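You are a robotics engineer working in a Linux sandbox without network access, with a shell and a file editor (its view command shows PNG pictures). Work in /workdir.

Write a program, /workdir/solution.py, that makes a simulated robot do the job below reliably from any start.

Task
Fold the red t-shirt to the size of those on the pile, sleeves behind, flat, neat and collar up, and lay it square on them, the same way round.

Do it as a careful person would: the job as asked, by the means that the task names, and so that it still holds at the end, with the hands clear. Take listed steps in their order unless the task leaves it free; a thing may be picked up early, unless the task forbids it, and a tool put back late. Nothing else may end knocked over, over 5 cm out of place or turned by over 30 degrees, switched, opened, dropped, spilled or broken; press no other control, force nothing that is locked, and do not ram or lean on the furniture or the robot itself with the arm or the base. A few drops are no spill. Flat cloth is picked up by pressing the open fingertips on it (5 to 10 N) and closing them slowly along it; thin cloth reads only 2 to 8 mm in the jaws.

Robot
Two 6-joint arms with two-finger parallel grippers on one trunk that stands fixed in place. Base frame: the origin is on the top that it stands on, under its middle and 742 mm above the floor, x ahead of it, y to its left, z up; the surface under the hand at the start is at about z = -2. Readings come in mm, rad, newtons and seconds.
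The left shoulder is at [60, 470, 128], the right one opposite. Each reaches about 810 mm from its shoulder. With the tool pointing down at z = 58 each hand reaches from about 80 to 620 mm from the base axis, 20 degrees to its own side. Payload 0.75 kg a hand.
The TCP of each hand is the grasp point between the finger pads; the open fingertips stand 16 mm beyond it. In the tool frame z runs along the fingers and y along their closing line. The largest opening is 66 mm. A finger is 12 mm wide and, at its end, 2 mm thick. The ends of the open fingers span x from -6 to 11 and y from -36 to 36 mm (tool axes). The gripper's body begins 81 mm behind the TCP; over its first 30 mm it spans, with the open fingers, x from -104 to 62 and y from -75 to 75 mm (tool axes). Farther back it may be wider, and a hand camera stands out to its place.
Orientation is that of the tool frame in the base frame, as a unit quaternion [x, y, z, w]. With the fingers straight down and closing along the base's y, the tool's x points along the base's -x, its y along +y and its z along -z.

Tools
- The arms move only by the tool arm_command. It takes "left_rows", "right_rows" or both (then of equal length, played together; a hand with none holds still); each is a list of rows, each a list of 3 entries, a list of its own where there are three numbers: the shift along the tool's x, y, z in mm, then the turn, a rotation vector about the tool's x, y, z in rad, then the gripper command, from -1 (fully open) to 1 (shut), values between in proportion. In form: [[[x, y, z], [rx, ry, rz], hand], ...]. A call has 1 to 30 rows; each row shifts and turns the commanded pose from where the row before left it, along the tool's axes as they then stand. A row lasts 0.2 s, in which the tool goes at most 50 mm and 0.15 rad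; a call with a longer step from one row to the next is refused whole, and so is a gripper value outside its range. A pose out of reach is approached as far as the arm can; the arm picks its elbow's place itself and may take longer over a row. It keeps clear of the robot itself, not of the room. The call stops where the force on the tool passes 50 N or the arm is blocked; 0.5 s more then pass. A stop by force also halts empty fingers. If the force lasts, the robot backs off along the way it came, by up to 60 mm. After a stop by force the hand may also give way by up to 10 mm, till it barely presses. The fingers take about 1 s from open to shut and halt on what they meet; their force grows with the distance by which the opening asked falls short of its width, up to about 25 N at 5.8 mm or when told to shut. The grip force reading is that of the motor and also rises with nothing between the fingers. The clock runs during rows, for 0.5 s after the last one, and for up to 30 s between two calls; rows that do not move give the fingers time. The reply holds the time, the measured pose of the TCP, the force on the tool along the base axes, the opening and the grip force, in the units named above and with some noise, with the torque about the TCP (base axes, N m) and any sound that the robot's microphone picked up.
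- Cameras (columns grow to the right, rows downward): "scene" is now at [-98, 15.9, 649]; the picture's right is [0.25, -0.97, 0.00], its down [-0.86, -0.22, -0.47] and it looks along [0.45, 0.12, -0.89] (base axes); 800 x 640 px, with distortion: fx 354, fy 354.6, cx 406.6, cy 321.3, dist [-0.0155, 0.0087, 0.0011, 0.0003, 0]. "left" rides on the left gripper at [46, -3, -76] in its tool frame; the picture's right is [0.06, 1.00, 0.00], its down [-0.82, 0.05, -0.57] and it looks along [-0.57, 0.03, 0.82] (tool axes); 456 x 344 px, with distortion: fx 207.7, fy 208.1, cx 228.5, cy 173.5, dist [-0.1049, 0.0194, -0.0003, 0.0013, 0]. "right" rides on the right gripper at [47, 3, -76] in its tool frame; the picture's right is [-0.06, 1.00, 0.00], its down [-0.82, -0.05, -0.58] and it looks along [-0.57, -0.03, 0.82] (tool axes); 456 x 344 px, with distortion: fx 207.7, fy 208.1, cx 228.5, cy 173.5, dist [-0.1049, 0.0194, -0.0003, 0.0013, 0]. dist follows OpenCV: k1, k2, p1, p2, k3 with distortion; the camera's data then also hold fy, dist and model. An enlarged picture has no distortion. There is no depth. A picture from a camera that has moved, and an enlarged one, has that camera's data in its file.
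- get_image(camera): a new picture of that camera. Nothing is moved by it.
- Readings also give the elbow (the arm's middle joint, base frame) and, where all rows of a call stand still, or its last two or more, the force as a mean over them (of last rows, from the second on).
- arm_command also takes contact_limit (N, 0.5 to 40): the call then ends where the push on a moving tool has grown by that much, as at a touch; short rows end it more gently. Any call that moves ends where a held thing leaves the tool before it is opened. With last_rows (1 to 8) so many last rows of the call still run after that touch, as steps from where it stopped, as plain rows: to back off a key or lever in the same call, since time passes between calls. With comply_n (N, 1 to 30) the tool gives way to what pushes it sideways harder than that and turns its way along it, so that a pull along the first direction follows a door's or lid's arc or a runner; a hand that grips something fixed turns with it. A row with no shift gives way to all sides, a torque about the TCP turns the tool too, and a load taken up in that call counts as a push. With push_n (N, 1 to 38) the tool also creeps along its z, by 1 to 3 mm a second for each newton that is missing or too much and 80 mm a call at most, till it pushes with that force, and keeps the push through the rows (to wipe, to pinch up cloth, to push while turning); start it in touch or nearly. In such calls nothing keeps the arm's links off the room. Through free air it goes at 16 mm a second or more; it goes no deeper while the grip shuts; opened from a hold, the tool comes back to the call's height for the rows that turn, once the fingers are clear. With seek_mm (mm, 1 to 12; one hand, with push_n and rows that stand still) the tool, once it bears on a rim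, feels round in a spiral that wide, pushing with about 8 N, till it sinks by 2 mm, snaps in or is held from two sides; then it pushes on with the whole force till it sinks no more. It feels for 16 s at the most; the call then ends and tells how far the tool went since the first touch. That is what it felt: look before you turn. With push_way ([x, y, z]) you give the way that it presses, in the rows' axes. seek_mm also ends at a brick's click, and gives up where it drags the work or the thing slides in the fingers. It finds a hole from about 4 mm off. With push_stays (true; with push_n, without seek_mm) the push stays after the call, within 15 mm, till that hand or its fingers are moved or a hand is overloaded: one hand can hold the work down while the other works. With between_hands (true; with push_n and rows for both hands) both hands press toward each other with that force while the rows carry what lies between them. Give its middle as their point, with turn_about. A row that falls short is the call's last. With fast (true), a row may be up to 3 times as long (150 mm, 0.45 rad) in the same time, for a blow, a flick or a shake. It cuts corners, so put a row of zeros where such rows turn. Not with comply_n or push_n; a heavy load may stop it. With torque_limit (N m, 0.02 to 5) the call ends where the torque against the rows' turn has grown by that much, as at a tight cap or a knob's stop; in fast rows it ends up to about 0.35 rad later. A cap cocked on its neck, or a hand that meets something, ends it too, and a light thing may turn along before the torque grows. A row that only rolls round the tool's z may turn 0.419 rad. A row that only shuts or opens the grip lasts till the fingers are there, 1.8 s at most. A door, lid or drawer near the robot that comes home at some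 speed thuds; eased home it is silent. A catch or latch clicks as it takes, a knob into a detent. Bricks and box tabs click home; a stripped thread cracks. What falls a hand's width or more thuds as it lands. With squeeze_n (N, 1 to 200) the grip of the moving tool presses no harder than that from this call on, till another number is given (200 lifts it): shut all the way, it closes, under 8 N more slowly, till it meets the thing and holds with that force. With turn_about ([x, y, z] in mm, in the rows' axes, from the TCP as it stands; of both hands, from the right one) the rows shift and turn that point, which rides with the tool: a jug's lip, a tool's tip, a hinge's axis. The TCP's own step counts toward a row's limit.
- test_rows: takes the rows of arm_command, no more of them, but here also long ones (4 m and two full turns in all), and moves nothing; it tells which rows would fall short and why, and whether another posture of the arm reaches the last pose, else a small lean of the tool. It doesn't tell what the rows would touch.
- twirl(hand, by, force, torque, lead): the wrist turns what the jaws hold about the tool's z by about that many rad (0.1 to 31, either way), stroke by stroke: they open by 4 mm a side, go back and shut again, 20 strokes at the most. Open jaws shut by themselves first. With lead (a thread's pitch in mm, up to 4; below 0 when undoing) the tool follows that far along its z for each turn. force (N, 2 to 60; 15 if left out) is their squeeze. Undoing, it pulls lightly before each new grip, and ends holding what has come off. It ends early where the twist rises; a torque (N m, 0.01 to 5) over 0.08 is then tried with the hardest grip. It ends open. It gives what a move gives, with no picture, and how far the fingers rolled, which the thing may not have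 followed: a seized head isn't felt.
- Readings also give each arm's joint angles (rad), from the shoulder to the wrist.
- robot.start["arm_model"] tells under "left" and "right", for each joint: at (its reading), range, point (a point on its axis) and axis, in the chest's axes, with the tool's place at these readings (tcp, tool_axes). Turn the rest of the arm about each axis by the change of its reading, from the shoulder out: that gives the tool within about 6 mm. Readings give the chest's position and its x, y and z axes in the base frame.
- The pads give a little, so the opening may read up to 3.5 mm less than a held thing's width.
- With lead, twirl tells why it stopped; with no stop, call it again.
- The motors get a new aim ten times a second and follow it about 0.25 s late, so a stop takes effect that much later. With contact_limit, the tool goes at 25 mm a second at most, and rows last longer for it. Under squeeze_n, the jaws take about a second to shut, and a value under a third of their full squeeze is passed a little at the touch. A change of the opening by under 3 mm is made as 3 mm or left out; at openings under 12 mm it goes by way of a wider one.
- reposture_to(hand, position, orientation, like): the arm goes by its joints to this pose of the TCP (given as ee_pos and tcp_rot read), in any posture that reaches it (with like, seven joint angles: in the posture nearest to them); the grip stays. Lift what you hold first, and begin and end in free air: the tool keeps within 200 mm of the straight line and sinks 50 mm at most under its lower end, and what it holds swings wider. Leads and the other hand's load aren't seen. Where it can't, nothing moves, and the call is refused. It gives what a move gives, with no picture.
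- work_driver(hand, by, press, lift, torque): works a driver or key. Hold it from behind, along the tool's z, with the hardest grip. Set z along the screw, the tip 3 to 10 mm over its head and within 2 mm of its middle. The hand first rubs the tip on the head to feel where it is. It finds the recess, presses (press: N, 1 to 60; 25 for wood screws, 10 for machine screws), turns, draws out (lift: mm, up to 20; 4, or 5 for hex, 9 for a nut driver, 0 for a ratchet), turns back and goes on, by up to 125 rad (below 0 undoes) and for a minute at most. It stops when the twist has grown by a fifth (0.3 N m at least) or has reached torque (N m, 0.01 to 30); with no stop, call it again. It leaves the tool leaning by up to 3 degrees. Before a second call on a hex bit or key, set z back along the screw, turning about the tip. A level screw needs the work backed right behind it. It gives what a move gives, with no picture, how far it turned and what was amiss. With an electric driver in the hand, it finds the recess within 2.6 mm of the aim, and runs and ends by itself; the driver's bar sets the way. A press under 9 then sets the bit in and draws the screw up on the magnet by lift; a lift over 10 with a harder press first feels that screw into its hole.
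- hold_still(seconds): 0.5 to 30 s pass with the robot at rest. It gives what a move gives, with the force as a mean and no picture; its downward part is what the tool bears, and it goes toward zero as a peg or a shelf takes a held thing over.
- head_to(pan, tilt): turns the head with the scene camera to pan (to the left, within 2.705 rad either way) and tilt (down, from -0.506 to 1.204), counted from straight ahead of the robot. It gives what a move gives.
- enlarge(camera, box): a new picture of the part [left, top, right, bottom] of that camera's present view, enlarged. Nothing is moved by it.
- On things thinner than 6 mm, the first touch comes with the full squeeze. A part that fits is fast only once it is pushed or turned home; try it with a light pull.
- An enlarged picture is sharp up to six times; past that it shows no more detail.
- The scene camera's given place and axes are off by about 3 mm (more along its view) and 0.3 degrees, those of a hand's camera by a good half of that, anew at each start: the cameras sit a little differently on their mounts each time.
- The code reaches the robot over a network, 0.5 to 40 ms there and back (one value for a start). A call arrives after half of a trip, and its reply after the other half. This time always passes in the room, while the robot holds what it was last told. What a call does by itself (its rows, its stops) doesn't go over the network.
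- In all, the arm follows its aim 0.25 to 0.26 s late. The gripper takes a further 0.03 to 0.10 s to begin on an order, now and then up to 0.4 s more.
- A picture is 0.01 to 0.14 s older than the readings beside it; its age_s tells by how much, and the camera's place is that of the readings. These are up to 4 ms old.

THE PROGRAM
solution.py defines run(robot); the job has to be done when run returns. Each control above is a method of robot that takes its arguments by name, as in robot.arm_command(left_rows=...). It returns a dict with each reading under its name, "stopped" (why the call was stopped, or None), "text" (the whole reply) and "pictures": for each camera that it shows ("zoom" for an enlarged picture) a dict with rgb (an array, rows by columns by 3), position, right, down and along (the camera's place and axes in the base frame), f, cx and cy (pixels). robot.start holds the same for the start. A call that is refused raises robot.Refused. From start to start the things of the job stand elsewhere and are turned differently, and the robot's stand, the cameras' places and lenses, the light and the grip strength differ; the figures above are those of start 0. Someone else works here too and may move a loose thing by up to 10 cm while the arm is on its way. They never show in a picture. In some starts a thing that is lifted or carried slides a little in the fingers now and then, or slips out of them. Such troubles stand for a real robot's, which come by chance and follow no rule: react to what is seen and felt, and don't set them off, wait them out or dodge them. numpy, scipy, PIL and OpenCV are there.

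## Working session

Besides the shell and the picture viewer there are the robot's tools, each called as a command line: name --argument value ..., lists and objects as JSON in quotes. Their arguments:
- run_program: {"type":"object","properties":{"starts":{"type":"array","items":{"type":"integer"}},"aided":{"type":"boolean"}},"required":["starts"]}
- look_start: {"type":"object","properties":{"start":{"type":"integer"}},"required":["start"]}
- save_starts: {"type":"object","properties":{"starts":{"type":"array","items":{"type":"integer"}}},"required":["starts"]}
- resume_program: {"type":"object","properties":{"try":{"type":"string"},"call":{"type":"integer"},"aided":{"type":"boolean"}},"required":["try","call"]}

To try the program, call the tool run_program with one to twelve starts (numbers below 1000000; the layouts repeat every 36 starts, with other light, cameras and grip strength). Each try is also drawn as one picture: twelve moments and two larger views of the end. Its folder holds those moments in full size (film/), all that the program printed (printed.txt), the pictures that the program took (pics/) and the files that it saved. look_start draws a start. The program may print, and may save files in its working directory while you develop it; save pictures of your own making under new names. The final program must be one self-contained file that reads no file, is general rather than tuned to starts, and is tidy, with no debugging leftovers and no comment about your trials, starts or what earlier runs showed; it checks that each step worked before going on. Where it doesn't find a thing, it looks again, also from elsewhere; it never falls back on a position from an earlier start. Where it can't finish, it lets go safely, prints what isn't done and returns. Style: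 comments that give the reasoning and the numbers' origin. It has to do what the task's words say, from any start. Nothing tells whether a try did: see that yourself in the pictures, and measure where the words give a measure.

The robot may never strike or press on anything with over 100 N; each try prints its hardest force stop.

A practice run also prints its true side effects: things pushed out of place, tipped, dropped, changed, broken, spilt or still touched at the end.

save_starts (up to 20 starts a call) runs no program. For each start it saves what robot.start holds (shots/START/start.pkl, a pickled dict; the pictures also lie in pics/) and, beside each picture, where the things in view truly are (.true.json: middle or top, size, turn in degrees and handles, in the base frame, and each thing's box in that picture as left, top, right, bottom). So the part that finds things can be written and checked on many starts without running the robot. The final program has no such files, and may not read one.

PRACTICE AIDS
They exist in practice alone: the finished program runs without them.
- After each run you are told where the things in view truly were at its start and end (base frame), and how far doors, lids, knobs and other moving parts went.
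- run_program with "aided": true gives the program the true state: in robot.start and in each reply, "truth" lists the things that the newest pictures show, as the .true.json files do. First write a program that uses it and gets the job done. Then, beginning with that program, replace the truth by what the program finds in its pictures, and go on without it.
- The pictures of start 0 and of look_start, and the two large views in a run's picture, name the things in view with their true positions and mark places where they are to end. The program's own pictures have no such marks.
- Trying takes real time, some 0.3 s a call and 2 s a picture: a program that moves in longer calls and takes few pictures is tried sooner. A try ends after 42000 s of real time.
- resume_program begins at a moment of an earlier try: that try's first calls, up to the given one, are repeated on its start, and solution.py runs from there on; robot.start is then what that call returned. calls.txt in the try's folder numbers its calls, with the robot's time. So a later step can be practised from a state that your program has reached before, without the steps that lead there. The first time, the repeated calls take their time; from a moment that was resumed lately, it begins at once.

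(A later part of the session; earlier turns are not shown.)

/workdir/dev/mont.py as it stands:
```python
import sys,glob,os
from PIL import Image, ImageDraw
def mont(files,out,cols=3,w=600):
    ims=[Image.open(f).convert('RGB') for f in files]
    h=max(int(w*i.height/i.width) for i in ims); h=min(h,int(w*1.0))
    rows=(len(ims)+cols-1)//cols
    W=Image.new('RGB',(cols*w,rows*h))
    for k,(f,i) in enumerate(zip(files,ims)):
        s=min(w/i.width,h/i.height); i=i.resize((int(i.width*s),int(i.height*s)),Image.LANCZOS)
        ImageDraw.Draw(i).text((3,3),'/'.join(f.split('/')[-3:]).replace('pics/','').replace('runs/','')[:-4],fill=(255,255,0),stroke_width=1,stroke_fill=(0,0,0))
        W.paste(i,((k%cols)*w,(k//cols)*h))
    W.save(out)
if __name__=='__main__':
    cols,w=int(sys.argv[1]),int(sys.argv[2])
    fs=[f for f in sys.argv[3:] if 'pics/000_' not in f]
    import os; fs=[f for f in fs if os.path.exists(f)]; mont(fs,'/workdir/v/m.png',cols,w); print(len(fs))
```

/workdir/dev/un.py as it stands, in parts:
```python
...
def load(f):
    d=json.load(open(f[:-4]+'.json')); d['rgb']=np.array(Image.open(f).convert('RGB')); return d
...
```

```bash
cd /workdir && sed -n 400,760p src/d_job.py; cat dev/un.py dev/un.sh
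```

```text
        if grips is None:
            raise Failed("no two corners of the shirt are in reach")
        self.pinch(grips, outline)
        hanger = self.hang(choose_landing(self.obstacles, 400), 470)
        hanger.lay(choose_landing(self.obstacles, hanger.span))
        self.tried = hanger.places()
        self.release(HANDS, opening=36)
        self.park()

    def drag(self, hand, grip, outline, by):
        """Draw the shirt over the table by one corner."""
        self.pinch({hand: grip}, outline)
        now = self.arms.aim[hand]
        self.arms.move({hand: [carrying(hand, now.place + shift, TABLE_Z + 30, now.facing) for shift in (0, by)]}, step=30)
        self.release([hand], opening=40)
        self.park([hand])

    def lay_by_hem(self, grips, outline):
        """Hanging from its hem corners the shirt is a plain sheet, and is laid down as one."""
        self.pinch(grips, outline)
        bed = choose_bed(self.taken)
        hanger = self.hang(bed, 2 * HEM.imag - 10)
        hanger.go([(bed.along(ahead), z) for ahead, z in ((435, HANG_Z), (430, 425), (210, 195), (10, TABLE_Z + 10))])
        self.tried = hanger.places()
        self.release(HANDS, wipe={hand: bed.ahead * (-8 + 8j * SIDE[hand]) for hand in HANDS}, opening=32)
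        self.park()

    def turn_over(self, grips, outline):
        """The shirt lies face down. Turn it by over a quarter, so that each hand can take the other hem corner."""
        self.pinch(grips, outline)
        hanger, end = Hanger(self.arms, EASY_ROLL), Frame(MID_TABLE - 20 - 80j, turn(1.8))
        hanger.lift(Frame(end.at(100), turn(0.6)))
        hanger.go([(Frame(end.at(100), turn(1.2)), 380), (end.along(80), 100), (end, TABLE_Z + 12)])
        left, right = hanger.places()
        self.release(HANDS, opening=32)
        self.park()
        outline = self.see_shirt()[0]
        self.lay_by_hem({hand: corner_grip(min(outline.corners(), key=lambda corner: abs(corner[0] - place)))
                         for hand, place in zip(HANDS, (right, left))}, outline)

    def hang(self, end, widest):
        """Lift the pinched shirt clear of the table and draw its top edge straight."""
        hanger = Hanger(self.arms, EASY_ROLL)
        above = Frame(270 + 1j * end.origin.imag, 1)
        hanger.lift(above)
        for _ in range(5):
            slack = self.slack()
            if slack < 4 or hanger.span >= widest:
                break
            hanger.span = min(hanger.span + min(slack, 110), widest)
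            hanger.go([(above, HANG_Z)], step=25)
        return hanger

    def slack(self):
        """How much longer the sagging top edge of the hanging shirt is than the way between the hands."""
        left, right = (self.arms.read(hand) for hand in HANDS)
        span, parts, drops = abs(right.place - left.place), np.linspace(0.15, 0.85, 15), np.arange(0, 220, 3)
        picture = self.picture("scene")
        places = left.place + parts * (right.place - left.place)
        cloth = picture.sample(picture.red | picture.yellow, places[:, None], (left.z + right.z) / 2 - TABLE_Z - drops)
        sag = drops[cloth.argmax(axis=1)]
        return np.sort(np.hypot(parts * span, sag) + np.hypot((1 - parts) * span, sag))[-2] - span

    # ---- folding

    def halve(self):
        """Lift the shirt at its sides, half way up, and lay it down toward the robot: the hem goes under the collar."""
        outline, picture = self.see_shirt()
        waist = find_flat(outline, find_chest(outline, picture), 25, self.waist)
        if waist is None:
            raise Failed("the shirt no longer lies flat")
        grips = {}
        for hand in HANDS:
            across = 1j * SIDE[hand] * waist.ahead
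            grips[hand] = Grip(outline.edge(waist.origin + HEM.imag * across, across) - 5 * across, across, 30, 0.2,
                               waist.ahead)
        self.pinch(grips, outline)
        goal = choose_workplace(self.taken)
        hanger = Hanger(self.arms, FULL_ROLL)
        hanger.go([(hanger.start, 150)], step=35)
        hanger.span = max(hanger.span, 2 * HEM.imag - 36)
        rise, pull = [(hanger.start, 280)], 1
        for count in range(MOST_HALVINGS):
            hanger.go(rise + [(goal.along(ahead), TABLE_Z + z, tilt) for ahead, z, tilt in trail(pull)], step=35)
            miss = find_halved(*self.see_shirt(6), goal).lead - LEAD
            if count == 0:      # in case all has to be done again: moving the fold moves the hem twice as far
                self.waist = np.clip(self.waist - miss / 2, WAIST - 16, WAIST + 8)
            if abs(miss) < 8 + 3 * count or (miss > 0 and pull == 0):
                break
            # The fold gets slacker with each lay, which adds about 4 mm.
            rise, pull = [(goal.along(110), 120), (goal.along(230), 260)], np.clip(pull - (miss + 4) / 18, 0, 3)
        self.release(HANDS, wipe={hand: 10j * SIDE[hand] * goal.ahead for hand in HANDS}, opening=30)
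        self.park()
        return goal

    def lift_halved(self, laid):
        """Lift the halved shirt by both ends of the line of its left side fold, with all its layers.
        Returns the hanger, and how far the shirt's middle is from the hanger's, toward the cross fold."""
        outline, picture = self.see_shirt(6)
        half = find_halved(outline, picture, laid)
        if not -18 < half.lead - LEAD < 15:
            raise Failed("the hem did not come to lie at the shoulders")
        ahead = half.frame.ahead
        inner, outer = half.shoulder + np.sort((0, half.lead))
        opening = min(44 + 1.5 * abs(outer - inner), FULL_OPENING)
        fold = outline.edge(half.frame.at(1j * (CREASE - 6)), -ahead)
        place = outer + 10 - opening / 2
        held = self.pinch({"left": Grip(fold + 4 * ahead, -ahead, 34, 0.2, -1j * ahead, 0.12, 6),
                           "right": Grip(half.frame.at(place), ahead, opening, 0.2, 1j * ahead, 7 / opening,
                                         1.15 * (place - inner + 19).real)}, outline)
        self.floor = self.arms.read("left").lowest - 4      # the pinched cloth is under the fingertips
        hanger = Tenter(self.arms, FULL_ROLL)
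        hanger.span += 15       # what the pinches have gathered
        hanger.go([(hanger.start.along(-back), z, 0, inward)
                   for back, z, inward in ((5, 45, 0.6), (30, 120, 1), (110, 260, 1), (170, 395, 1))], step=35)
        return hanger, half.frame.own((held["left"] + held["right"]) / 2).real - half.collar.real / 2

    def stack(self, hanger, middle, strictness):
        """Lay the hanging shirt on the pile with both sides under it. Measure it before letting go,
        and if it is off, lift it again and lay it with that allowed for."""
        way = Zigzag(middle + 14, 0, 0, self.pile.width, 20)
        for count in range(MOST_STACKINGS):
            pile = self.see_pile()
            if not near(pile.frame, BERTH, 45, 0.4):
                fault = "the pile has been moved"
                break
            frame = way.frame(pile)
            self.cross_pile(hanger, frame, way.stations(), 30)
            packet = judge_packet(*self.see_shirt(PACKET_HEIGHT), pile, hanger.places())
            fault = max(packet.faults, key=packet.faults.get)
            if packet.faults[fault] < strictness + 0.05 * count:
                self.top = packet.box
                self.release(HANDS, wipe={hand: -14 * SIDE[hand] * frame.ahead for hand in HANDS}, opening=18)
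                self.park(aside=560)
                return
            self.cross_pile(hanger, frame, [(20j, 120, 0.5), (0j, 240, 0.2), (70j, 370, 0), (270j, 370, 0)], 46)
            if packet.faults[fault] > 3:
                break       # a layer is not in the pinch and hangs out
            way = way.amended(packet)
        hanger.go([(hanger.start.along(-back), TABLE_Z + z, 0, inward)
                   for back, z, inward in ((230, 330, 1), (130, 190, 0.6), (0, 25, 0))])
        self.release(HANDS, opening=36)
        raise Failed(f"the shirt would not lie neatly: {fault}")

    def cross_pile(self, hanger, frame, stations, step):
        for place, height, tilt in stations:
            eased = 0.96 if height < 30 else 1      # a taut crease would spring back when it is let go
            hanger.go([(frame.carry(Frame(place, eased * 1j)), self.floor + PILE_HEIGHT + height, -tilt)], step)
            hanger.make_up_for_sag()

    def pat(self):
        """Press the folds down with the open fingertips, so that they don't stand hollow."""
        frame, z = self.top.frame, self.floor + PILE_HEIGHT
        spots = frame.at(np.array([85 + 50j, 10 + 45j, -65 + 45j, -70 - 45j, 10 - 45j, 85 - 25j]))
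        way = [carrying("right", spot, z + up, frame.ahead, 40) for spot in spots for up in (65, 10, 10, 65)]
        self.arms.approach("right", way[0])
        self.arms.move({"right": way}, step=35)
        self.park(["right"], 560)

    def inspect(self, strictness):
        """With the hands clear, check the shirt on the pile against the task's measures."""
        self.top, _, _, faults = judge_packet(*self.see_shirt(PACKET_HEIGHT), self.pile)
        fault = max(faults, key=faults.get)
        if faults[fault] > strictness:
            raise Failed(f"the shirt is on the pile, but {fault}")

    def take_off(self):
        """If the shirt lies on the pile, pinch it on top, near the collar's end, and lay it on the table again."""
        arms, outline, spots = self.arms, self.see_shirt(PACKET_HEIGHT)[0], self.pile.filled(-25)
        spots = spots[outline.covers(spots) & (outline.distance(spots) > 30)]
        if len(spots):
            spot = spots[np.abs(spots - self.pile.frame.at(45)).argmin()]
            above = carrying("right", spot, TABLE_Z + PACKET_HEIGHT + 40, unit(spot - SHOULDER["right"]), 44)
            arms.approach("right", above)
            # The pile is so soft that the fingers have to sink below its top to press with a few newtons.
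            arms.move({"right": [above._replace(z=self.floor + PILE_HEIGHT - 8)]}, step=12)
            arms.shut({"right": 0})
            if not arms.holds("right"):
                raise Failed("the shirt lies badly on the pile and the fingers did not get hold of it")
            self.top = None
            self.let_go()
        self.top = None

    # ---- sliding the pile

    def slide_pile(self, goal):
        """Push the pile to `goal`, looking after each push. Tells whether it has come near enough."""
        pile = self.see_pile()
        for count in range(6):
            if near(pile.frame, goal, 20 + 3 * count, 0.18):        # short pushes only dent the soft pile
                break
            in_way = ROBOT_FEET if self.top else np.r_[ROBOT_FEET, self.see_shirt()[0].filled()]
            plans = (plan_slide(pile, goal, leeway, cKDTree(xy(in_way))) for leeway in (12, 20, 30))
            poses = next(filter(None, plans), None)
            if poses is None:
                break
            self.arms.move({"right": self.arms.swing("right", withdrawn("right", poses[0], 155))})
            turned = 1
            if self.pile_unmoved():
                self.home = self.home or pile.frame
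                turned = self.shove(poses)
            self.park(["right"], 600)
            pile = self.see_pile(turned)
        return near(pile.frame, goal, 36, 0.3)

    def pile_unmoved(self):
        """Whether none of the pile's top shows beside where it was last seen."""
        picture, box = self.picture("scene"), self.top or self.pile
        around = box.filled(120)
        around = around[box.beyond(around).max(axis=1) > 22]
        colour, height = (picture.red, PACKET_HEIGHT) if self.top else (picture.green, PILE_HEIGHT - 10)
        return picture.sample(colour, around, height).sum() < 12

    def shove(self, poses):
        """Push with the right hand's open fingertips, just clear of the table, along `poses`. Returns its turn."""
        arms = self.arms
        arms.move({"right": [poses[0].moved(up=25)]})
        try:
            arms.touch_down(["right"])
            z = np.clip(arms.read("right").z, TABLE_Z + 1, TABLE_Z + 9) + 9
        except Failed:
            z = TABLE_Z + 12        # over the table's edge; its height is known well enough without
        try:
            arms.move({"right": [pose._replace(z=z) for pose in [arms.aim["right"], *poses[1:]]]}, step=20)
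        except Failed as trouble:
            print(f"A push ended early: {trouble}.")
        arms.move({"right": [withdrawn("right", arms.aim["right"], 150)]})
        return arms.aim["right"].facing / poses[0].facing

    def return_pile(self):
        if self.home and not self.slide_pile(self.home):
            raise Failed("the pile is not back in its place")

    # ---- all of it

    def attempt(self, strictness):
        self.park(aside=600)
        if self.pile:
            self.take_off()
        at_berth = self.slide_pile(BERTH)       # at first the crumpled shirt may be in the way
        self.spread()
        if not (at_berth and self.pile_unmoved() or self.slide_pile(BERTH)):
            raise Failed("the pile cannot be brought within reach of both hands")
        self.survey()
        self.stack(*self.lift_halved(self.halve()), strictness)
        self.pat()
        self.inspect(strictness + 0.28)


def corner_grip(corner, bite=10):
    place, outward = corner[:2]
    return Grip(place - bite * outward, outward, 18 + 2 * bite, 0.7)


def share_out(grips):
    """Of two grips, the one farther left goes to the left hand."""
    return dict(zip(HANDS, sorted(grips, key=lambda grip: -grip.place.imag)))


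def easy_pose(hand, place, z, facing):
    """The carrying pose that comes as near to `facing` as it can with little roll of the wrist."""
    away = unit(place - SHOULDER[hand])
    return carrying(hand, place, z, away * turn(np.clip(np.angle(facing / away), -EASY_ROLL, EASY_ROLL)))


class Hanger:
    """Both hands carrying the cloth as one rigid bar. They turn with it, till their wrists have rolled by `most_roll`."""

    def __init__(self, arms, most_roll):
        self.arms, self.most_roll = arms, most_roll
        left, right = self.places()
        self.span = abs(left - right)
        self.start = Frame((left + right) / 2, -1j * unit(left - right))
        self.pinched = dict(arms.aim)
        self.sag = dict.fromkeys(HANDS, 0)

    def places(self):
        return [self.arms.read(hand).place for hand in HANDS]

    def place(self, hand, frame):
        return frame.at(0.5j * SIDE[hand] * self.span)

    def facing(self, hand, frame):
        pinched = self.pinched[hand]
        before, away = (unit(place - SHOULDER[hand]) for place in (pinched.place, self.place(hand, frame)))
        roll = np.angle([pinched.facing / before, frame.axis / self.start.axis, before / away]).sum()
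        return away * turn(np.clip(roll, -self.most_roll, self.most_roll))

    def poses(self, frame, z, tilt=0):
        return carrying_both([self.place(hand, frame) for hand in HANDS], [z + self.sag[hand] for hand in HANDS],
                             [self.facing(hand, frame) for hand in HANDS], tilt * frame.axis)

    def make_up_for_sag(self):
        """Aim as much higher as the soft arms now hang below their aim."""
        self.sag = {hand: self.arms.aim[hand].z - self.arms.read(hand).z for hand in HANDS}

    def go(self, stations, step=46):
        poses = [self.poses(*station) for station in stations]
        self.arms.move(dict(zip(HANDS, zip(*poses))), step=step)
        if not all(self.arms.holds(hand) for hand in HANDS):
            raise Failed("the cloth slipped out of the fingers")

    def lift(self, above):
        """Straight up at first, so that nothing is dragged; then up to the full height."""
        slackened = Frame(self.start.origin, 0.95 * self.start.axis)
        half_way = Frame((self.start.origin + above.origin) / 2, unit(self.start.axis + above.axis))
        self.go([(slackened, 130), (half_way, 320), (above, HANG_Z)])

    def lay(self, end):
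        """Go forward a little faster than down: the cloth then lays itself out under the hands."""
        run = next(back for back in range(470, -1, -10)
                   if all(self.place(hand, end.along(-back)).real > 85
                          and abs(self.place(hand, end.along(-back)) - SHOULDER[hand]) > 145 for hand in HANDS))
        self.go([(Frame(end.at(-part * run), end.axis), 10 + part * 385) for part in np.linspace(1, 0, 7)])


class Tenter(Hanger):
    """Both hands holding the ends of a crease taut.

    A pinch from above turns the cloth's edge up. So the hands lean toward each other, which unbends it.
    """

    def poses(self, frame, z, tilt=0, inward=1):
        turned = Rotation.from_rotvec([0, 0, np.angle(frame.axis / self.start.axis)]).as_matrix()
        return [nearest_reachable(hand, Pose(
            self.place(hand, frame), z + self.sag[hand],
            leaning(tilt * frame.axis) @ leaning(-1j * SIDE[hand] * 1.1 * inward * frame.axis) @ turned @ self.pinched[hand].rot,
            0)) for hand in HANDS]


def run(robot):
    job = Job(robot)

    def carry_out(step, *arguments):
        """Returns what went wrong, if anything; the hands are then emptied and taken clear."""
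        try:
            return step(*arguments)
        except Failed as trouble:
            job.recover()
            return trouble

    for count in range(MOST_ATTEMPTS):
        # At first only a lay well within the measures will do, as the camera is a few millimetres unsure.
        trouble = carry_out(job.attempt, 0.62 + 0.06 * count)
        if not trouble:
            break
        print(f"Attempt {count + 1} failed: {trouble}.")
    undone = [trouble, carry_out(job.return_pile) and carry_out(job.return_pile)]
    if not any(undone):
        undone.append(carry_out(job.inspect, 1.2))
    for trouble in filter(None, undone):
        print(f"Not done: {trouble}.")
    if not any(undone):
        print("The red t-shirt lies folded on the pile.")
"""un.py RUNDIR... : measure an unaided run from its saved pictures; top views go to /tmp/un/<start>_<n>.png"""
import glob,json,sys,os
exec(''.join(open(f).read() for f in sorted(glob.glob('/workdir/src/[a-y]_*.py'))))
from PIL import Image
os.makedirs('/tmp/un',exist_ok=True)
def load(f):
    d=json.load(open(f[:-4]+'.json')); d['rgb']=np.array(Image.open(f).convert('RGB')); return d
def c2(z): return f"({z.real:.0f},{z.imag:.0f})"
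def top(p,raw,F,lo,hi,h,s=1):
    G=F.at(grid(lo,hi,s))[::-1,::-1]; px=p.pixels(xyz(G,TABLE_Z+h)).astype(np.float32); return cv2.remap(raw['rgb'],px[...,0],px[...,1],1).copy()
def walk(d):
    """yields (kind, picture number, raw, picture, result)"""
    pile=topbox=None
    for f in sorted(glob.glob(d+'/pics/*zoom*.png'),key=lambda f:int(os.path.basename(f).split('_')[0])):
        n=int(os.path.basename(f).split('_')[0]); raw=load(f); p=Picture(raw); h,w=p.red.shape; mid=(slice(h//3,2*h//3),slice(w//3,2*w//3))
        if p.green[mid].mean()>.3:
            pile=find_pile(p,pile and pile.frame.axis); topbox=None; yield 'pile',n,raw,p,pile; continue
        o=p.shirt(PACKET_HEIGHT)
        if o is None: continue
        if topbox and o.area<60000 and abs(o.points.mean()-topbox.frame.origin)<260 and o.points.mean().imag<-100:
            b=fit_box(o,topbox.frame.axis); pile=pile._replace(frame=b.frame.carry(topbox.frame.relative(pile.frame)))
        if pile and abs(o.points.mean()-pile.frame.origin)<80:
            held=p.sample(p.black,pile.frame.at(grid(-150+50j,-110+110j,5)),PACKET_HEIGHT).mean()>.5
            k=judge_packet(o,p,pile,list(pile.frame.at(np.array([-105+80j,105+80j]))) if held else ()); topbox=None if held else k.box
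            yield 'held' if held else 'free',n,raw,p,(pile,k)
        else:
            topbox=None; o=p.shirt(6)
            if 60000<o.area<105000 and abs(o.points.mean()-WORKPLACE.at(95))<60:
                try: yield 'half',n,raw,p,find_halved(o,p,WORKPLACE); continue
                except Failed: pass
            yield 'open',n,raw,p,p.shirt(3)
if __name__=='__main__':
  for d in sys.argv[1:]:
    s=d.split('start')[-1]; print('==',s); os.system(f'rm -f /tmp/un/{s}_*'); last=None
    for kind,n,raw,p,r in walk(d):
        if kind=='pile':
            if not last or abs(last.frame.origin-r.frame.origin)>6: print(n,'pile',c2(r.frame.origin),f'{np.degrees(np.angle(r.frame.axis)):.0f} {r.length:.0f}x{r.width:.0f}')
            last=r; continue
        if kind in('held','free'):
            pile,k=r; print(n,kind,f'{k.box.length:.0f}x{k.box.width:.0f} col {k.aside:.0f}',k.overhangs.round().astype(int).tolist(),' '.join(f'{a}{v*100:.0f}' for a,v in zip('LWEABJSCV',k.faults.values()) if v>.55))
            im=top(p,raw,pile.frame,-150-130j,149+129j,PACKET_HEIGHT); cv2.rectangle(im,(int(130-pile.width/2),int(150-pile.length/2)),(int(130+pile.width/2),int(150+pile.length/2)),(0,200,0),1)
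        elif kind=='half':
            print(n,'half',c2(r.collar),f'lead {r.lead:.0f}'); im=top(p,raw,r.frame,-130-260j,370+260j,6,1.7)
        else: im=top(p,raw,Frame(330+100j,1),-330-330j,330+330j,3,2.2)
        Image.fromarray(im).save(f'/tmp/un/{s}_{n:03d}{kind}.png')
cd /workdir; python3 dev/un.py runs/$1_start* > /tmp/un$1.txt
grep -v " pile " /tmp/un$1.txt | awk '/free/{if(!p)print; else l=$0; p=1; next} {if(p&&l)print l; p=0; l=""; print} END{print l}' | uniq -f1
python3 dev/mont.py 6 300 $(for d in runs/$1_start*; do ls /tmp/un/${d##*start}_*free.png | tail -1; done)
```

```bash
cd /workdir && ls runs | sed 's/_start.*//' | uniq -c | tail -12; ls runs/058_start319; ls runs/058_start319/pics | head -20; head -c 1500 runs/058_start319/calls.txt; ls /tmp/un | wc -l; df -h /workdir | tail -1; nproc
```

```text
      1 040
      1 041
      1 042
      1 043
     12 044
     12 045
     12 046
      1 047
      1 048
     12 053
     12 054
     12 058
calls.txt
film
film.png
pics
printed.txt
solution.py
000_left.json
000_left.png
000_right.json
000_right.png
000_scene.json
000_scene.png
005_scene.json
005_scene.png
006_zoom.json
006_zoom.png
007_scene.json
007_scene.png
008_zoom.json
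008_zoom.png
009_scene.json
009_scene.png
010_zoom.json
010_zoom.png
011_scene.json
011_scene.png
1 1.0 s hold_still
2 4.8 s arm_command
3 6.0 s head_to
4 6.1 s get_image
5 6.2 s enlarge
6 6.2 s get_image
7 6.3 s enlarge
8 9.8 s get_image
9 9.9 s enlarge
10 10.0 s get_image
11 15.1 s arm_command
12 15.1 s get_image
13 15.1 s get_image
14 16.3 s arm_command
15 18.0 s arm_command
16 19.3 s arm_command
17 20.0 s arm_command
18 20.0 s get_image
19 20.1 s get_image
20 22.0 s arm_command
21 22.0 s get_image
22 22.1 s get_image
23 23.6 s arm_command
24 26.2 s arm_command
25 29.1 s arm_command
26 30.8 s arm_command
27 33.7 s arm_command
28 39.0 s arm_command
29 40.7 s arm_command
30 44.2 s arm_command
31 44.2 s get_image
32 44.3 s enlarge
33 44.4 s get_image
34 48.8 s arm_command
35 48.8 s get_image
36 48.9 s get_image
37 50.0 s arm_command
38 52.2 s arm_command
39 53.2 s arm_command
40 54.0 s arm_command
41 54.0 s get_image
42 54.0 s get_image
43 55.8 s arm_command
44 55.8 s get_image
45 58.5 s arm_command
46 59.8 s arm_command
47 60.5 s arm_command
48 61.5 s arm_command
49 62.2 s arm_command
50 62.3 s get_image
51 64.0 s arm_command
52 64.0 s get_image
53 65.6 s arm_command
54 67.7 s arm_command
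55 69.2 s arm_command
56 70.4 s arm_command
57 71.6 s arm_command
58 72.3 s arm_command
59 72.4 s get_image
60 73.9 s arm_command
61 73.9 s get_image
62 75.5 s arm_command
63 78.2 s arm_command
64 79.9 s arm_command
65 81.8 s arm_command
66 85.2 s arm_command
67 85.3 s get_image
68 85.4 s enlarge
69 85.5 s get_image
70 88.6 s arm_command
71 88.6 s get_image
72 88.6 s get_image
73 89.9 s635
/dev/vda        252G   17G   65G  21% /
2
```

```bash
cd /workdir && for s in 319 322 324; do awk "/== $s/{p=1;print;next} /==/{p=0} p" /tmp/un058.txt; cat runs/058_start$s/printed.txt; done
```

```text
== 319
6 pile (335,-536) -29 219x181
166 pile (404,-357) -31 224x175
178 pile (273,-240) -23 214x180
206 half (213,-1) lead 30
231 held 217x169 col 13 [2, 22, -1, -14, -8, -5, 12, -7] L68 E88 A78 B80 S59
245 held 225x176 col -6 [-10, 0, 2, -2, 12, 5, 1, -8] S69
259 held 224x177 col -10 [-5, 6, 1, -3, 7, 0, 0, -5] S72
273 held 223x180 col -1 [-4, 9, 7, 1, 7, 1, 1, -4] L65 S67
282 free 221x187 col 13 [0, 9, 5, -1, 2, -3, 3, 2] 
284 free 221x187 col 12 [0, 9, 5, -1, 2, -3, 3, 2] 
293 free 222x187 col 10 [2, 16, 5, -1, 4, 1, 2, 3] L79 E64 A58
302 free 225x186 col 9 [7, 18, 5, -1, 5, 3, 3, 0] L92 E74
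304 free 226x186 col 6 [6, 18, 5, 0, 5, 3, 3, -1] L92 E72
Trying again: a move was stopped in row 9 (left hand): the held thing left the tool; the commanded pose is now the measured one.
Trying again: the fingers did not get hold of the cloth.
The red t-shirt lies folded on the pile.
== 322
6 pile (208,-276) -25 217x181
18 pile (314,-297) -26 210x183
31 pile (264,-257) -21 208x184
43 pile (266,-241) -20 214x175
163 half (206,-12) lead 23
189 held 217x162 col -11 [-32, -28, 14, 19, 25, 2, -21, -21] E128 A93 B71 J158
203 held 201x164 col -17 [-7, 0, -7, 7, -2, -4, -3, -5] A56 B80 J148 C62
217 held 206x176 col -15 [-12, -7, 8, 10, -7, 1, 3, -4] J76 C57
231 held 208x169 col -15 [-9, -5, -3, 1, -10, -1, 3, -3] J88
245 held 206x175 col -28 [-8, -8, 0, 7, -11, 2, 8, 1] W60 J132 C105
259 held 231x160 col -9 [-13, -19, -1, 4, 1, 15, 8, -1] E77 A56 J216 V131
273 held 220x176 col -9 [-1, -1, -25, -6, 2, -4, 3, -4] E101 A75 B120 J131 S106 V205
418 half (204,31) lead 35
443 held 221x168 col -26 [-29, -34, 4, -5, 61, 19, -20, -14] L129 E243 A168 B89 J207 C95
457 held 232x180 col -7 [4, 4, 1, -11, 24, -7, -13, 6] L114 E97 A124 S57
471 held 229x173 col -9 [5, 7, 2, -12, 26, -5, -12, 2] L132 E103 A124 J67
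485 held 231x176 col 1 [-1, 3, -2, -15, 29, -1, -4, 7] L129 E116 A118 V64
499 held 231x178 col -5 [0, 2, 7, -7, 27, -2, -13, 5] L115 E106 A115 V66
513 held 228x177 col 0 [-1, -5, 4, -10, 26, -6, -10, 6] L98 E103 A125 V64
527 held 228x177 col -5 [5, 6, 5, -11, 15, -5, -11, 6] L88 E62 A83 V79
535 free 230x182 col -24 [9, 3, 3, -10, 12, 2, 2, 5] L83 C89
537 free 230x182 col -25 [9, 3, 3, -10, 12, 2, 2, 5] L83 C91
546 free 231x183 col -27 [8, 4, 4, -10, 13, 3, 1, 5] L84 C101
548 free 231x183 col -28 [9, 4, 4, -10, 13, 3, 1, 5] L85 A55 C102
Attempt 1 failed: the shirt would not lie neatly: its collar does not show.
The red t-shirt lies folded on the pile.
== 324
6 pile (294,-170) 12 215x180
18 pile (284,-248) -27 219x177
110 half (215,-3) lead 22
136 held 216x189 col -2 [-7, -10, 13, 8, 14, -9, -8, -2] E55 A92
151 held 217x184 col -5 [2, 3, 5, 7, 14, -12, -12, 0] L69 E56 A105 J91
166 held 218x181 col -3 [0, 4, 5, -6, 9, -12, -1, 3] A84
180 held 215x176 col -8 [-3, 1, -5, -5, 1, -19, -3, 2] E76 A82
194 held 214x182 col -6 [-8, -6, 3, -3, 8, -17, -3, 4] E68 A101
208 held 218x180 col -4 [-8, -3, -3, -3, 12, 0, -7, 8] A57
217 free 214x194 col -6 [-15, -11, 0, -3, 9, 0, -5, 19] W73 E74 A95
222 free 214x194 col -6 [-15, -11, 0, -3, 8, 0, -5, 19] W73 E74 A95
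476 half (216,-4) lead 18
500 held 203x202 col 7 [-3, -10, 13, 23, 16, -9, 3, 3] W104 E93 A103 J114 V55
514 held 215x176 col -18 [10, 16, 4, 12, -12, -4, -7, -2] E64 C68
522 free 209x186 col -10 [2, 8, 5, 14, -14, -10, -7, -2] E55
524 free 209x186 col -10 [2, 9, 5, 14, -14, -10, -7, -2] 
533 free 207x187 col -18 [-2, 7, 8, 14, -15, -12, -6, -2] E59 C67
535 free 207x187 col -18 [-2, 7, 8, 14, -15, -12, -6, -2] E59 C67
Attempt 1 failed: the shirt is on the pile, but it lies askew.
Trying again: the fingers did not get hold of the cloth.
The red t-shirt lies folded on the pile.
```

```bash
cd /workdir && python3 dev/mont.py 3 560 runs/058_start319/pics/282_zoom.png runs/058_start322/pics/535_zoom.png runs/058_start324/pics/522_zoom.png runs/058_start319/pics/304_zoom.png runs/058_start322/pics/548_zoom.png runs/058_start324/pics/535_zoom.png
```

```text
6
```

View /workdir/v/m.png

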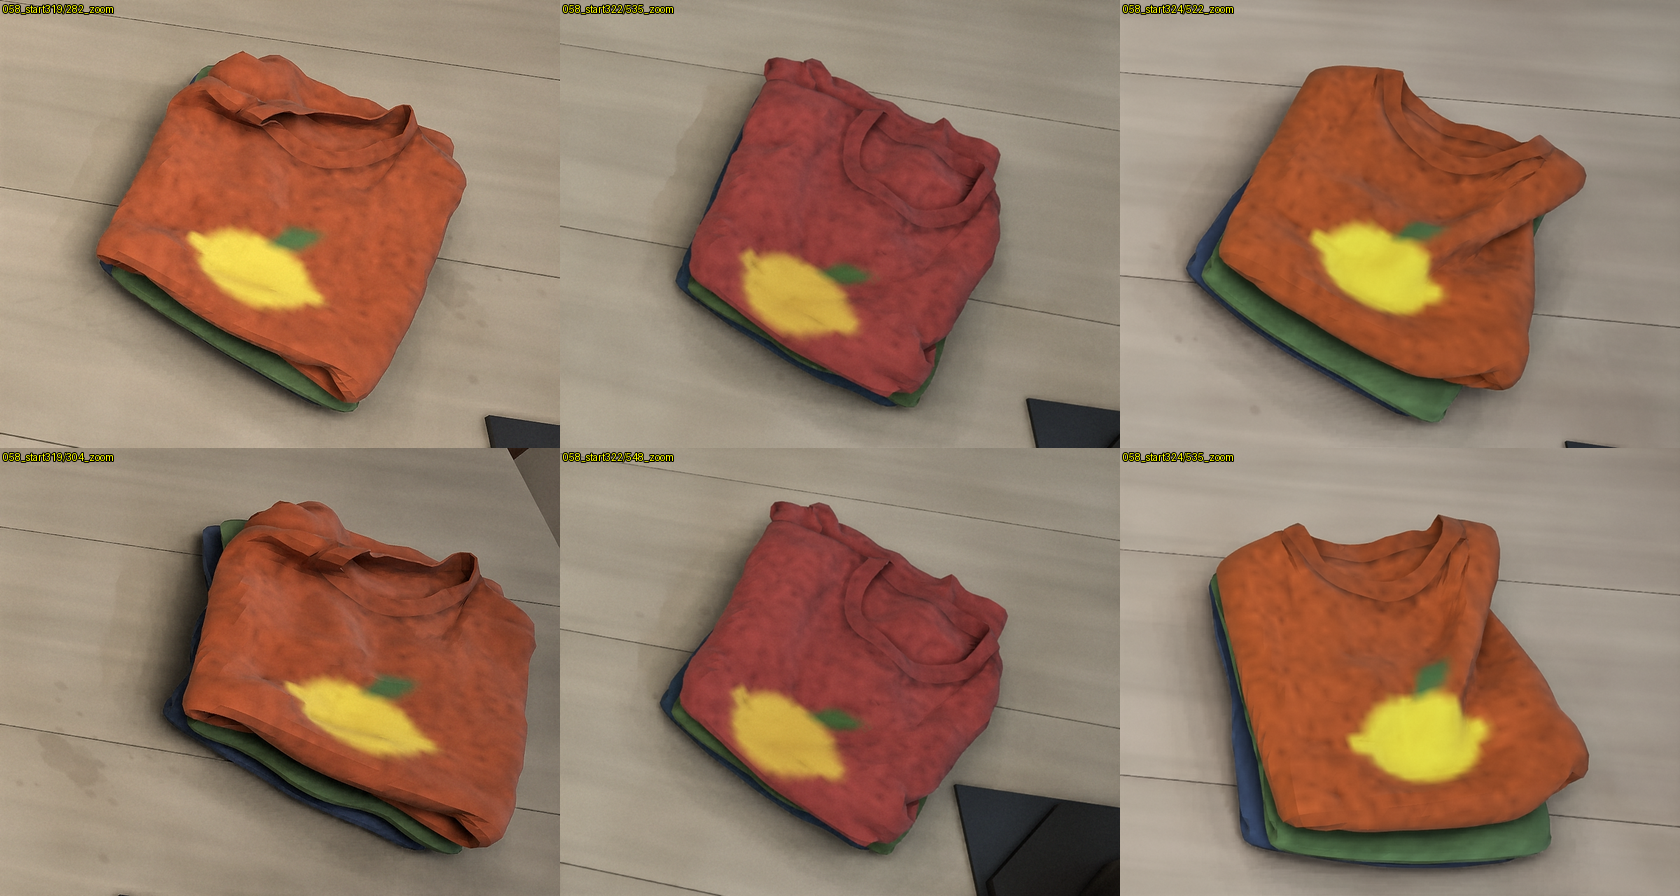

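```bash
cd /workdir && python3 - <<'E'
import json,glob,numpy as np
seen={}
for f in glob.glob('runs/0[345]*_start*/pics/*scene.json'):
    d=json.load(open(f)); a=d['along']; k=(round(np.arctan2(a[1],a[0]),1),round(np.arcsin(-a[2]),1))
    seen.setdefault(k,[]).append((np.round(d['position']).tolist(),f))
for k in sorted(seen): print(k,len(seen[k]),seen[k][0])
for s in (319,322):
  for n in ('000_scene','005_scene'):
    d=json.load(open(f'runs/058_start{s}/pics/{n}.json')); print(d['position'],d['along'])
print(json.load(open('runs/058_start319/pics/282_zoom.json')))
from PIL import Image; print(Image.open('runs/058_start319/pics/282_zoom.png').size)
E
cat src/z_dev.py | head -135; ls exp; cat exp/common.py
```

```text
(np.float64(-0.5), np.float64(1.1)) 1 ([-102.0, -28.0, 649.0], 'runs/046_start102/pics/000_scene.json')
(np.float64(-0.4), np.float64(1.0)) 1 ([-98.0, -23.0, 651.0], 'runs/046_start105/pics/000_scene.json')
(np.float64(-0.4), np.float64(1.2)) 1 ([-105.0, -20.0, 644.0], 'runs/054_start315/pics/000_scene.json')
(np.float64(-0.3), np.float64(0.9)) 1 ([-85.0, -21.0, 665.0], 'runs/058_start347/pics/000_scene.json')
(np.float64(-0.3), np.float64(1.0)) 2 ([-97.0, -23.0, 652.0], 'runs/053_start113/pics/000_scene.json')
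(np.float64(-0.3), np.float64(1.2)) 2 ([-103.0, -16.0, 644.0], 'runs/038_start23/pics/000_scene.json')
(np.float64(-0.2), np.float64(0.8)) 2 ([-83.0, -16.0, 666.0], 'runs/046_start106/pics/000_scene.json')
(np.float64(-0.2), np.float64(0.9)) 1 ([-85.0, -19.0, 665.0], 'runs/058_start319/pics/000_scene.json')
(np.float64(-0.2), np.float64(1.0)) 3 ([-94.0, -16.0, 653.0], 'runs/030_start20/pics/000_scene.json')
(np.float64(-0.1), np.float64(0.9)) 6 ([-84.0, -8.0, 663.0], 'runs/033_start5/pics/000_scene.json')
(np.float64(-0.1), np.float64(1.0)) 3 ([-93.0, -6.0, 652.0], 'runs/054_start314/pics/000_scene.json')
(np.float64(-0.1), np.float64(1.1)) 11 ([-94.0, -6.0, 651.0], 'runs/044_start28/pics/000_scene.json')
(np.float64(-0.1), np.float64(1.2)) 1 ([-102.0, -8.0, 644.0], 'runs/054_start310/pics/000_scene.json')
(np.float64(-0.0), np.float64(1.0)) 11 ([-88.0, -0.0, 657.0], 'runs/044_start9/pics/000_scene.json')
(np.float64(0.0), np.float64(1.1)) 4 ([-100.0, 2.0, 646.0], 'runs/037_start19/pics/000_scene.json')
(np.float64(0.0), np.float64(1.2)) 1 ([-104.0, 1.0, 642.0], 'runs/053_start121/pics/000_scene.json')
(np.float64(0.1), np.float64(0.9)) 1298 ([-88.0, 11.0, 658.0], 'runs/038_start23/pics/054_scene.json')
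(np.float64(0.1), np.float64(1.0)) 989 ([-88.0, 11.0, 658.0], 'runs/038_start23/pics/005_scene.json')
(np.float64(0.1), np.float64(1.1)) 6 ([-95.0, 4.0, 650.0], 'runs/033_start7/pics/000_scene.json')
(np.float64(0.1), np.float64(1.2)) 1 ([-103.0, 6.0, 643.0], 'runs/033_start35/pics/000_scene.json')
(np.float64(0.2), np.float64(0.8)) 1 ([-83.0, 19.0, 668.0], 'runs/046_start111/pics/000_scene.json')
(np.float64(0.2), np.float64(0.9)) 1687 ([-88.0, 11.0, 658.0], 'runs/053_start118/pics/197_scene.json')
(np.float64(0.2), np.float64(1.0)) 1530 ([-88.0, 11.0, 658.0], 'runs/035_start13/pics/197_scene.json')
(np.float64(0.2), np.float64(1.1)) 11 ([-101.0, 10.0, 645.0], 'runs/035_start13/pics/000_scene.json')
(np.float64(0.2), np.float64(1.2)) 3 ([-105.0, 10.0, 642.0], 'runs/038_start26/pics/000_scene.json')
(np.float64(0.3), np.float64(0.8)) 3 ([-83.0, 20.0, 668.0], 'runs/046_start109/pics/000_scene.json')
(np.float64(0.3), np.float64(1.0)) 13 ([-95.0, 21.0, 653.0], 'runs/054_start305/pics/000_scene.json')
(np.float64(0.3), np.float64(1.1)) 9 ([-98.0, 22.0, 650.0], 'runs/053_start118/pics/000_scene.json')
(np.float64(0.3), np.float64(1.2)) 13 ([-103.0, 17.0, 645.0], 'runs/045_start14/pics/000_scene.json')
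(np.float64(0.4), np.float64(0.9)) 1 ([-92.0, 27.0, 660.0], 'runs/053_start117/pics/000_scene.json')
(np.float64(0.4), np.float64(1.0)) 4 ([-95.0, 25.0, 655.0], 'runs/038_start29/pics/000_scene.json')
(np.float64(0.4), np.float64(1.1)) 4 ([-101.0, 22.0, 648.0], 'runs/046_start101/pics/000_scene.json')
(np.float64(0.4), np.float64(1.2)) 1 ([-105.0, 22.0, 645.0], 'runs/054_start304/pics/000_scene.json')
(np.float64(0.5), np.float64(1.0)) 3 ([-100.0, 29.0, 652.0], 'runs/038_start25/pics/000_scene.json')
(np.float64(0.5), np.float64(1.1)) 7 ([-104.0, 29.0, 648.0], 'runs/036_start12/pics/000_scene.json')
(np.float64(0.5), np.float64(1.2)) 2 ([-109.0, 29.0, 644.0], 'runs/035_start22/pics/000_scene.json')
(np.float64(0.6), np.float64(0.8)) 1 ([-94.0, 44.0, 668.0], 'runs/046_start108/pics/000_scene.json')
(np.float64(0.6), np.float64(1.1)) 3 ([-106.0, 37.0, 650.0], 'runs/054_start306/pics/000_scene.json')
(np.float64(0.6), np.float64(1.2)) 3 ([-113.0, 30.0, 642.0], 'runs/035_start16/pics/000_scene.json')
[-84.7, -19.0, 665.1] [0.6326, -0.1603, -0.7577]
[-88.1, 10.7, 658.4] [0.5755, 0.0856, -0.8133]
[-98.8, 16.6, 648.5] [0.4419, 0.1196, -0.8891]
[-88.0, 10.9, 658.5] [0.5763, 0.0868, -0.8126]
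{'position': [-88.1, 10.7, 658.4], 'right': [0.1471, -0.9891, 0.0], 'down': [-0.8045, -0.1197, -0.5818], 'along': [0.5755, 0.0856, -0.8133], 'f': 1450.2, 'cx': -223.5, 'cy': 87.7, 'age_s': 0.042}
(800, 640)


# ================= DEV ONLY =================
import os, sys, time, pickle, traceback
from PIL import Image
START = int(os.getcwd().split('start')[-1]) if 'start' in os.getcwd() else -1
T0 = time.time(); D = {'n': 0, 'truth': [], 'raw': None, 'view': None, 'h': 0}
def c2(z): return f"({z.real:.0f},{z.imag:.0f})"
class Spy:
    def __init__(s, rb): s.rb = rb; s.start = rb.start; s.Refused = rb.Refused; s.calls = 0
    def __getattr__(s, name):
        f = getattr(s.rb, name)
        def g(**kw):
            r = f(**kw); s.calls += 1
            if r.get('pictures'):
                D['raw'] = list(r['pictures'].values())[0]
                if kw.get('camera') == 'scene': D['truth'] = r.get('truth') or []
            if name == 'arm_command':
                st = [x.name for x in traceback.extract_stack()[:-1] if x.name not in ('move', 'play', 'g', 'w')][-2:]
                hs = [h for h in HANDS if h + '_rows' in kw]
                ex = [l.replace('approached as far as the arm can', '')[:170] for l in r['text'].split('\n') if 'reach' in l or 'sound' in l or 'short' in l]
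                sp = (r['stopped'] or '').replace('the force on the tool changed by as much as was asked', 'touch').split(';')[0]
                print(f"#{s.calls} [{time.time()-T0:.0f} {r['time']:.1f}] {'/'.join(st)} n{len(kw[hs[0]+'_rows'])}", *[f"| {h[0]} {np.round(np.array(r[h+'_ee_pos'])+16*Rotation.from_quat(r[h+'_tcp_rot']).as_matrix()[:,2]).astype(int)} F{np.round(r[h+'_contact_force']).astype(int)} o{r[h+'_opening']}" for h in hs], sp, ex or '')
            return r
        return g
def topv(raw, x0, x1, y0, y1, z, s=1.):
    p = Picture(raw); X, Y = np.meshgrid(np.arange(x1, x0, -s), np.arange(y1, y0, -s), indexing='ij')
    P = (np.stack([X, Y, np.full(X.shape, z)], -1) - p.position) @ p.axes.T; x, y = P[..., 0] / P[..., 2], P[..., 1] / P[..., 2]
    r2 = x * x + y * y; k = 1 + p.distortion[0] * r2 + p.distortion[1] * r2 * r2
    return cv2.remap(raw['rgb'], (p.lens[0, 0] * x * k + p.lens[0, 2]).astype(np.float32), (p.lens[1, 1] * y * k + p.lens[1, 2]).astype(np.float32), cv2.INTER_LINEAR)
def wrap(cls, name):
    def deco(fn):
        old = getattr(cls, name)
        def w(*a, **k): return fn(old, *a, **k)
        setattr(cls, name, w); return fn
    return deco
def red_truth(): return next((t for t in D['truth'] if t['name'] == 'red t-shirt'), None)
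@wrap(Job, 'see_shirt')
def _(old, s, height=3):
    o, p = old(s, height); D['n'] += 1; t = red_truth(); n = f"t{D['n']:02d}"
    pickle.dump((D['raw'], t, D['truth']), open(n + '.pkl', 'wb'))
    lo = complex(o.points.real.min(), o.points.imag.min()); hi = complex(o.points.real.max(), o.points.imag.max()); m = (lo + hi) / 2
    R = 300 if max((hi - lo).real, (hi - lo).imag) > 310 else 175; sc = R / 250
    x1, y1 = m.real + R, m.imag + R; tv = topv(D['raw'], x1 - 2 * R + .01, x1, y1 - 2 * R + .01, y1, TABLE_Z + height, sc).copy()
    P = lambda z: (int((y1 - z.imag) / sc), int((x1 - z.real) / sc))
    for x in range(0, 700, 100): cv2.putText(tv, f'-{x}', (0, P(x + 0j)[1] + 4), 0, .4, (0, 160, 255))
    for y in range(-700, 700, 100): cv2.putText(tv, f'|{y}', (P(y * 1j)[0] - 2, 495), 0, .4, (0, 160, 255))
    if t and 'own_corners' in t:
        for i, c in enumerate(t['own_corners'] + [t['neck']]): q = P(complex(*c[:2])); cv2.circle(tv, q, 3, (0, 0, 255), -1); cv2.putText(tv, str(i), q, 0, .5, (0, 0, 255))
    D['view'] = (n, tv, P); Image.fromarray(tv).save(n + '.png')
    print('LOOK', n, f'call {s.robot.calls} area {o.area/1000:.0f}', t and {k: (np.array(v).astype(int).tolist() if k != 'lies_open' else v) for k, v in t.items() if k not in ('name', 'box', 'corners')})
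    return o, p
@wrap(Job, 'pinch')
def _(old, s, grips, outline, *a, **k):
    n, tv, P = D['view']; poses = plan_pinch(grips)
    for h, g in grips.items():
        cv2.line(tv, P(g.place - g.outward * g.opening / 2), P(g.place + g.outward * g.opening / 2), (0, 255, 0) if h == 'left' else (0, 255, 255), 2)
        print('PINCH', h, c2(g.place), f'out {np.degrees(np.angle(g.outward)):.0f}', poses and f'facing {np.degrees(np.angle(poses[h].facing)):.0f} lean {poses[h].lean:.2f}')
    Image.fromarray(tv).save(n + '.png')
    return old(s, grips, outline, *a, **k)
@wrap(Job, 'view')
def _(old, s, hand):
    r = old(s, hand); r[0].raw = D['raw']; r[0].hand = hand; return r
_he = hand_error
def hand_error(views, outline, place, floor=None):
    box = {}
    def tr(f, e, a):
        if f.f_code.co_name == 'hand_error' and e == 'return': box.update(f.f_locals)
    sys.setprofile(tr); r = _he(views, outline, place, floor); sys.setprofile(None); D['h'] += 1; n = f"h{D['h']:02d}"
    pickle.dump(([(v.raw, tuple(p)) for v, p in views], outline.points, outline.height, place, floor, red_truth()), open(n + '.pkl', 'wb'))
    if 'error' not in box: print('  sight', n, 'nothing'); return r
    e = box['error']; print('  sight', views[0][0].hand, n, r is not None and c2(r), f"z {e[2]:.0f} rot {np.round(e[3:] * 100).astype(int)} agree {box['agreeing']:.2f}")
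    pic, pose = views[-1]; q = Picture(pic.raw); R = Rotation.from_rotvec(e[3:]); t = pose.point((0, 0, 0))
    q.position = t + e[:3] + R.apply(q.position - t); q.axes = R.apply(q.axes); im = pic.raw['rgb'].copy(); P3 = xyz(np.r_[outline.points[::2], place], TABLE_Z + outline.height)
    ok = ((P3 - q.position) @ q.axes[2]) > .5 * np.linalg.norm(P3 - q.position, axis=1)
    for k, px in enumerate(q.pixels(P3)):
        if ok[k]: cv2.circle(im, tuple(px.astype(int).tolist()), *((4, (0, 255, 0)) if k == len(P3) - 1 else (1, (0, 0, 255))), -1)
    Image.fromarray(im).save(n + '.png'); return r
@wrap(Job, 'slack')
def _(old, s):
    r = old(s); print(f"  slack {r:.0f} span {abs(s.arms.read('left').place-s.arms.read('right').place):.0f}"); return r
def own_truth(f):
    t = red_truth(); return t and [c2(f.own(complex(*q[:2]))) + f'{q[2]:.0f}' for q in t['own_corners'] + [t['neck']]]
_ff = find_flat
def find_flat(o, chest, *a):
    r = _ff(o, chest, *a); hem = find_square_end(o, chest, 190)
    if hem: print('FLAT', bool(r), f'{abs(hem.axis):.2f} len {hem.own(o.points).real.max():.0f} free {free_length(o, hem):.0f}', chest and c2(hem.own(chest.origin)), own_truth(r or hem))
    return r
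_jp = judge_packet
def judge_packet(o, p, pile, held=()):
    b, ov, aside, faults = r = _jp(o, p, pile, held); t = red_truth(); g = next((q for q in D['truth'] if 'green' in q['name']), None); D['ptop'] = ptop = D.get('ptop') or 32
    print('PACK', D.get('tag', ''), D['view'][0], c2(pile.frame.own(b.frame.origin)), f'{np.degrees(np.angle(b.frame.axis / pile.frame.axis)):.0f} {b.length:.0f}x{b.width:.0f} col {aside:.0f}', ov.round().astype(int).tolist(),
          ' '.join(f'{k}{v*100:.0f}' for k, v in zip('LWEABJSCV', faults.values())), t and f"| mean {t['centre'][2]-ptop:.0f} top {t['top_z']-ptop:.0f} " + ' '.join(own_truth(pile.frame)), g and 'green ' + c2(pile.frame.own(complex(*g['centre'][:2]))))
    G = pile.frame.at(grid(-150 - 130j, 149 + 129j, 1))[::-1, ::-1]; px = p.pixels(xyz(G, TABLE_Z + PACKET_HEIGHT)).astype(np.float32); im = cv2.remap(D['raw']['rgb'], px[..., 0], px[..., 1], 1).copy()
    P = lambda q: (int(130 - pile.frame.own(q).imag), int(150 - pile.frame.own(q).real))
    for B, c in ((pile, (0, 160, 0)), (b, (0, 0, 255))): cv2.polylines(im, [np.array([P(q) for q in B.frame.at(np.add.outer((-B.length, B.length), (-1j * B.width, 1j * B.width)).ravel() / 2)[[0, 1, 3, 2]]])], True, c, 1)
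    cv2.putText(im, D.get('tag', '') + f' {max(faults.values()):.2f}', (2, 295), 0, .5, (0, 0, 255)); Image.fromarray(im).save('p' + D['view'][0][1:] + '.png')
    pickle.dump(tuple(pile.frame) + tuple(pile[1:]), open('p' + D['view'][0][1:] + '.pkl', 'wb'))
    return r
@wrap(Job, 'inspect')
def _(old, s, k):
    D['tag'] = 'free'
    try: return old(s, k)
    finally: D['tag'] = ''
@wrap(Job, 'shove')
def _(old, s, p):
    print(f'PUSH {c2(p[0].place)}->{c2(p[-2].place)} f{np.degrees(np.angle(p[0].facing)):4.0f}>{np.degrees(np.angle(p[-1].facing)):4.0f} l{p[0].lean:.2f}'); return old(s, p)
for _n in ('lay_by_corners', 'lay_by_hem', 'turn_over', 'pat', 'drag', 'halve', 'take_off', 'return_pile'):
    @wrap(Job, _n)
    def _(old, s, *a, _n=_n):
        print('DO', _n, f'call {s.robot.calls} [{time.time()-T0:.0f}]')
        if time.time() - T0 > D.get('limit', 1e9) and _n != 'return_pile': raise TimeoutError
        return old(s, *a)
_fh = find_halved
def find_halved(o, p, laid):
    r = _fh(o, p, laid)
    print('HALF', c2(laid.own(r.frame.origin)), f'{np.degrees(np.angle(r.frame.axis / laid.axis)):.0f}', own_truth(r.frame), 'collar', c2(r.collar), 'hem-sh', round(r.lead))
    return r
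@wrap(Job, 'see_pile')
def _(old, s, *a):
    b = old(s, *a); g = next((q for q in D['truth'] if 'green' in q['name']), None)
    if g and not s.top: D['ptop'] = g['top_z']
    print('PILE', c2(b.frame.origin), f'{np.degrees(np.angle(b.frame.axis)):.0f} {b.length:.0f}x{b.width:.0f}', *[t['name'][7] + c2(complex(*t['centre'][:2])) for t in D['truth'] if 'folded' in t['name']]); return b
@wrap(Zigzag, 'frame')
def _(old, s, pile):
    print('WAY', [round(float(v), 2 if i == 2 else None) for i, v in enumerate(s)]); return old(s, pile)
_run = run
def run(robot):
    sys.stdout = open('log.txt', 'w', buffering=1)
    try: (globals().get('experiment') or _run)(Spy(robot))
    except Exception: traceback.print_exc(file=sys.stdout)
common.py
e1.py
e10.py
e11.py
e12.py
e13.py
e14.py
e15.py
e16.py
e2.py
e3.py
e4.py
e5.py
e6.py
e7.py
e8.py
e9.py
map.py
def snap(s, name, cam='scene'):
    s.picture(cam); im = Image.fromarray(D['raw']['rgb'])
    (im.crop((170, 20, 620, 416)) if cam == 'scene' else im).save(name + '.png')
def hang_log(s, hanger, name='g0'):
    snap(s, name); l, r = hanger.places()
    print('HANG', f'span {hanger.span:.0f}/{abs(l-r):.0f}', [f'{c2(hanger.start.own(s.arms.read(h).place))}{s.arms.read(h).z:.0f} o{s.arms.read(h).opening}' for h in HANDS], own_truth(hanger.start))
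def rel_log(s, tag='rel'):
    D['tag'] = tag; judge_packet(*s.see_shirt(PACKET_HEIGHT), s.pile); D['tag'] = ''
@wrap(Job, 'pinch')
def _(old, s, grips, outline):
    r = old(s, grips, outline)
    if any(g.dip for g in grips.values()):
        for h in grips: snap(s, 'k' + h[0], h)
    return r
def resumed_hang(robot, l0=.61, ax=-48):
    """Job and hanger for a moment at which the halved shirt hangs"""
    s = Job(robot)
    for h in HANDS: s.arms.aim[h] = s.arms.aim[h]._replace(opening=0)
    hg = Tenter(s.arms, FULL_ROLL); u = turn(np.radians(ax))
    hg.start = Frame(hg.start.at(170), 1j * u)
    for h, f, l, d in (('left', -1j * u, 0, .12), ('right', 1j * u, l0, .14)):
        hg.pinched[h] = s.arms.aim[h]._replace(rot=leaning(SIDE[h] * u * d) @ orientation(f, l * f))
    s.see_pile(); s.floor = -9
    return s, hg
def try_lay(s, hg, path, aim, tag, step=30, lift=True):
    frame = s.pile.frame.carry(aim); s.cross_pile(hg, frame, path, step); D['tag'] = tag
    judge_packet(*s.see_shirt(PACKET_HEIGHT), s.pile, hg.places())
    if lift: s.cross_pile(hg, frame, [(20, 120, 0.5), (0, 240, 0.2), (70, 370, 0)], 46)
    return frame
```

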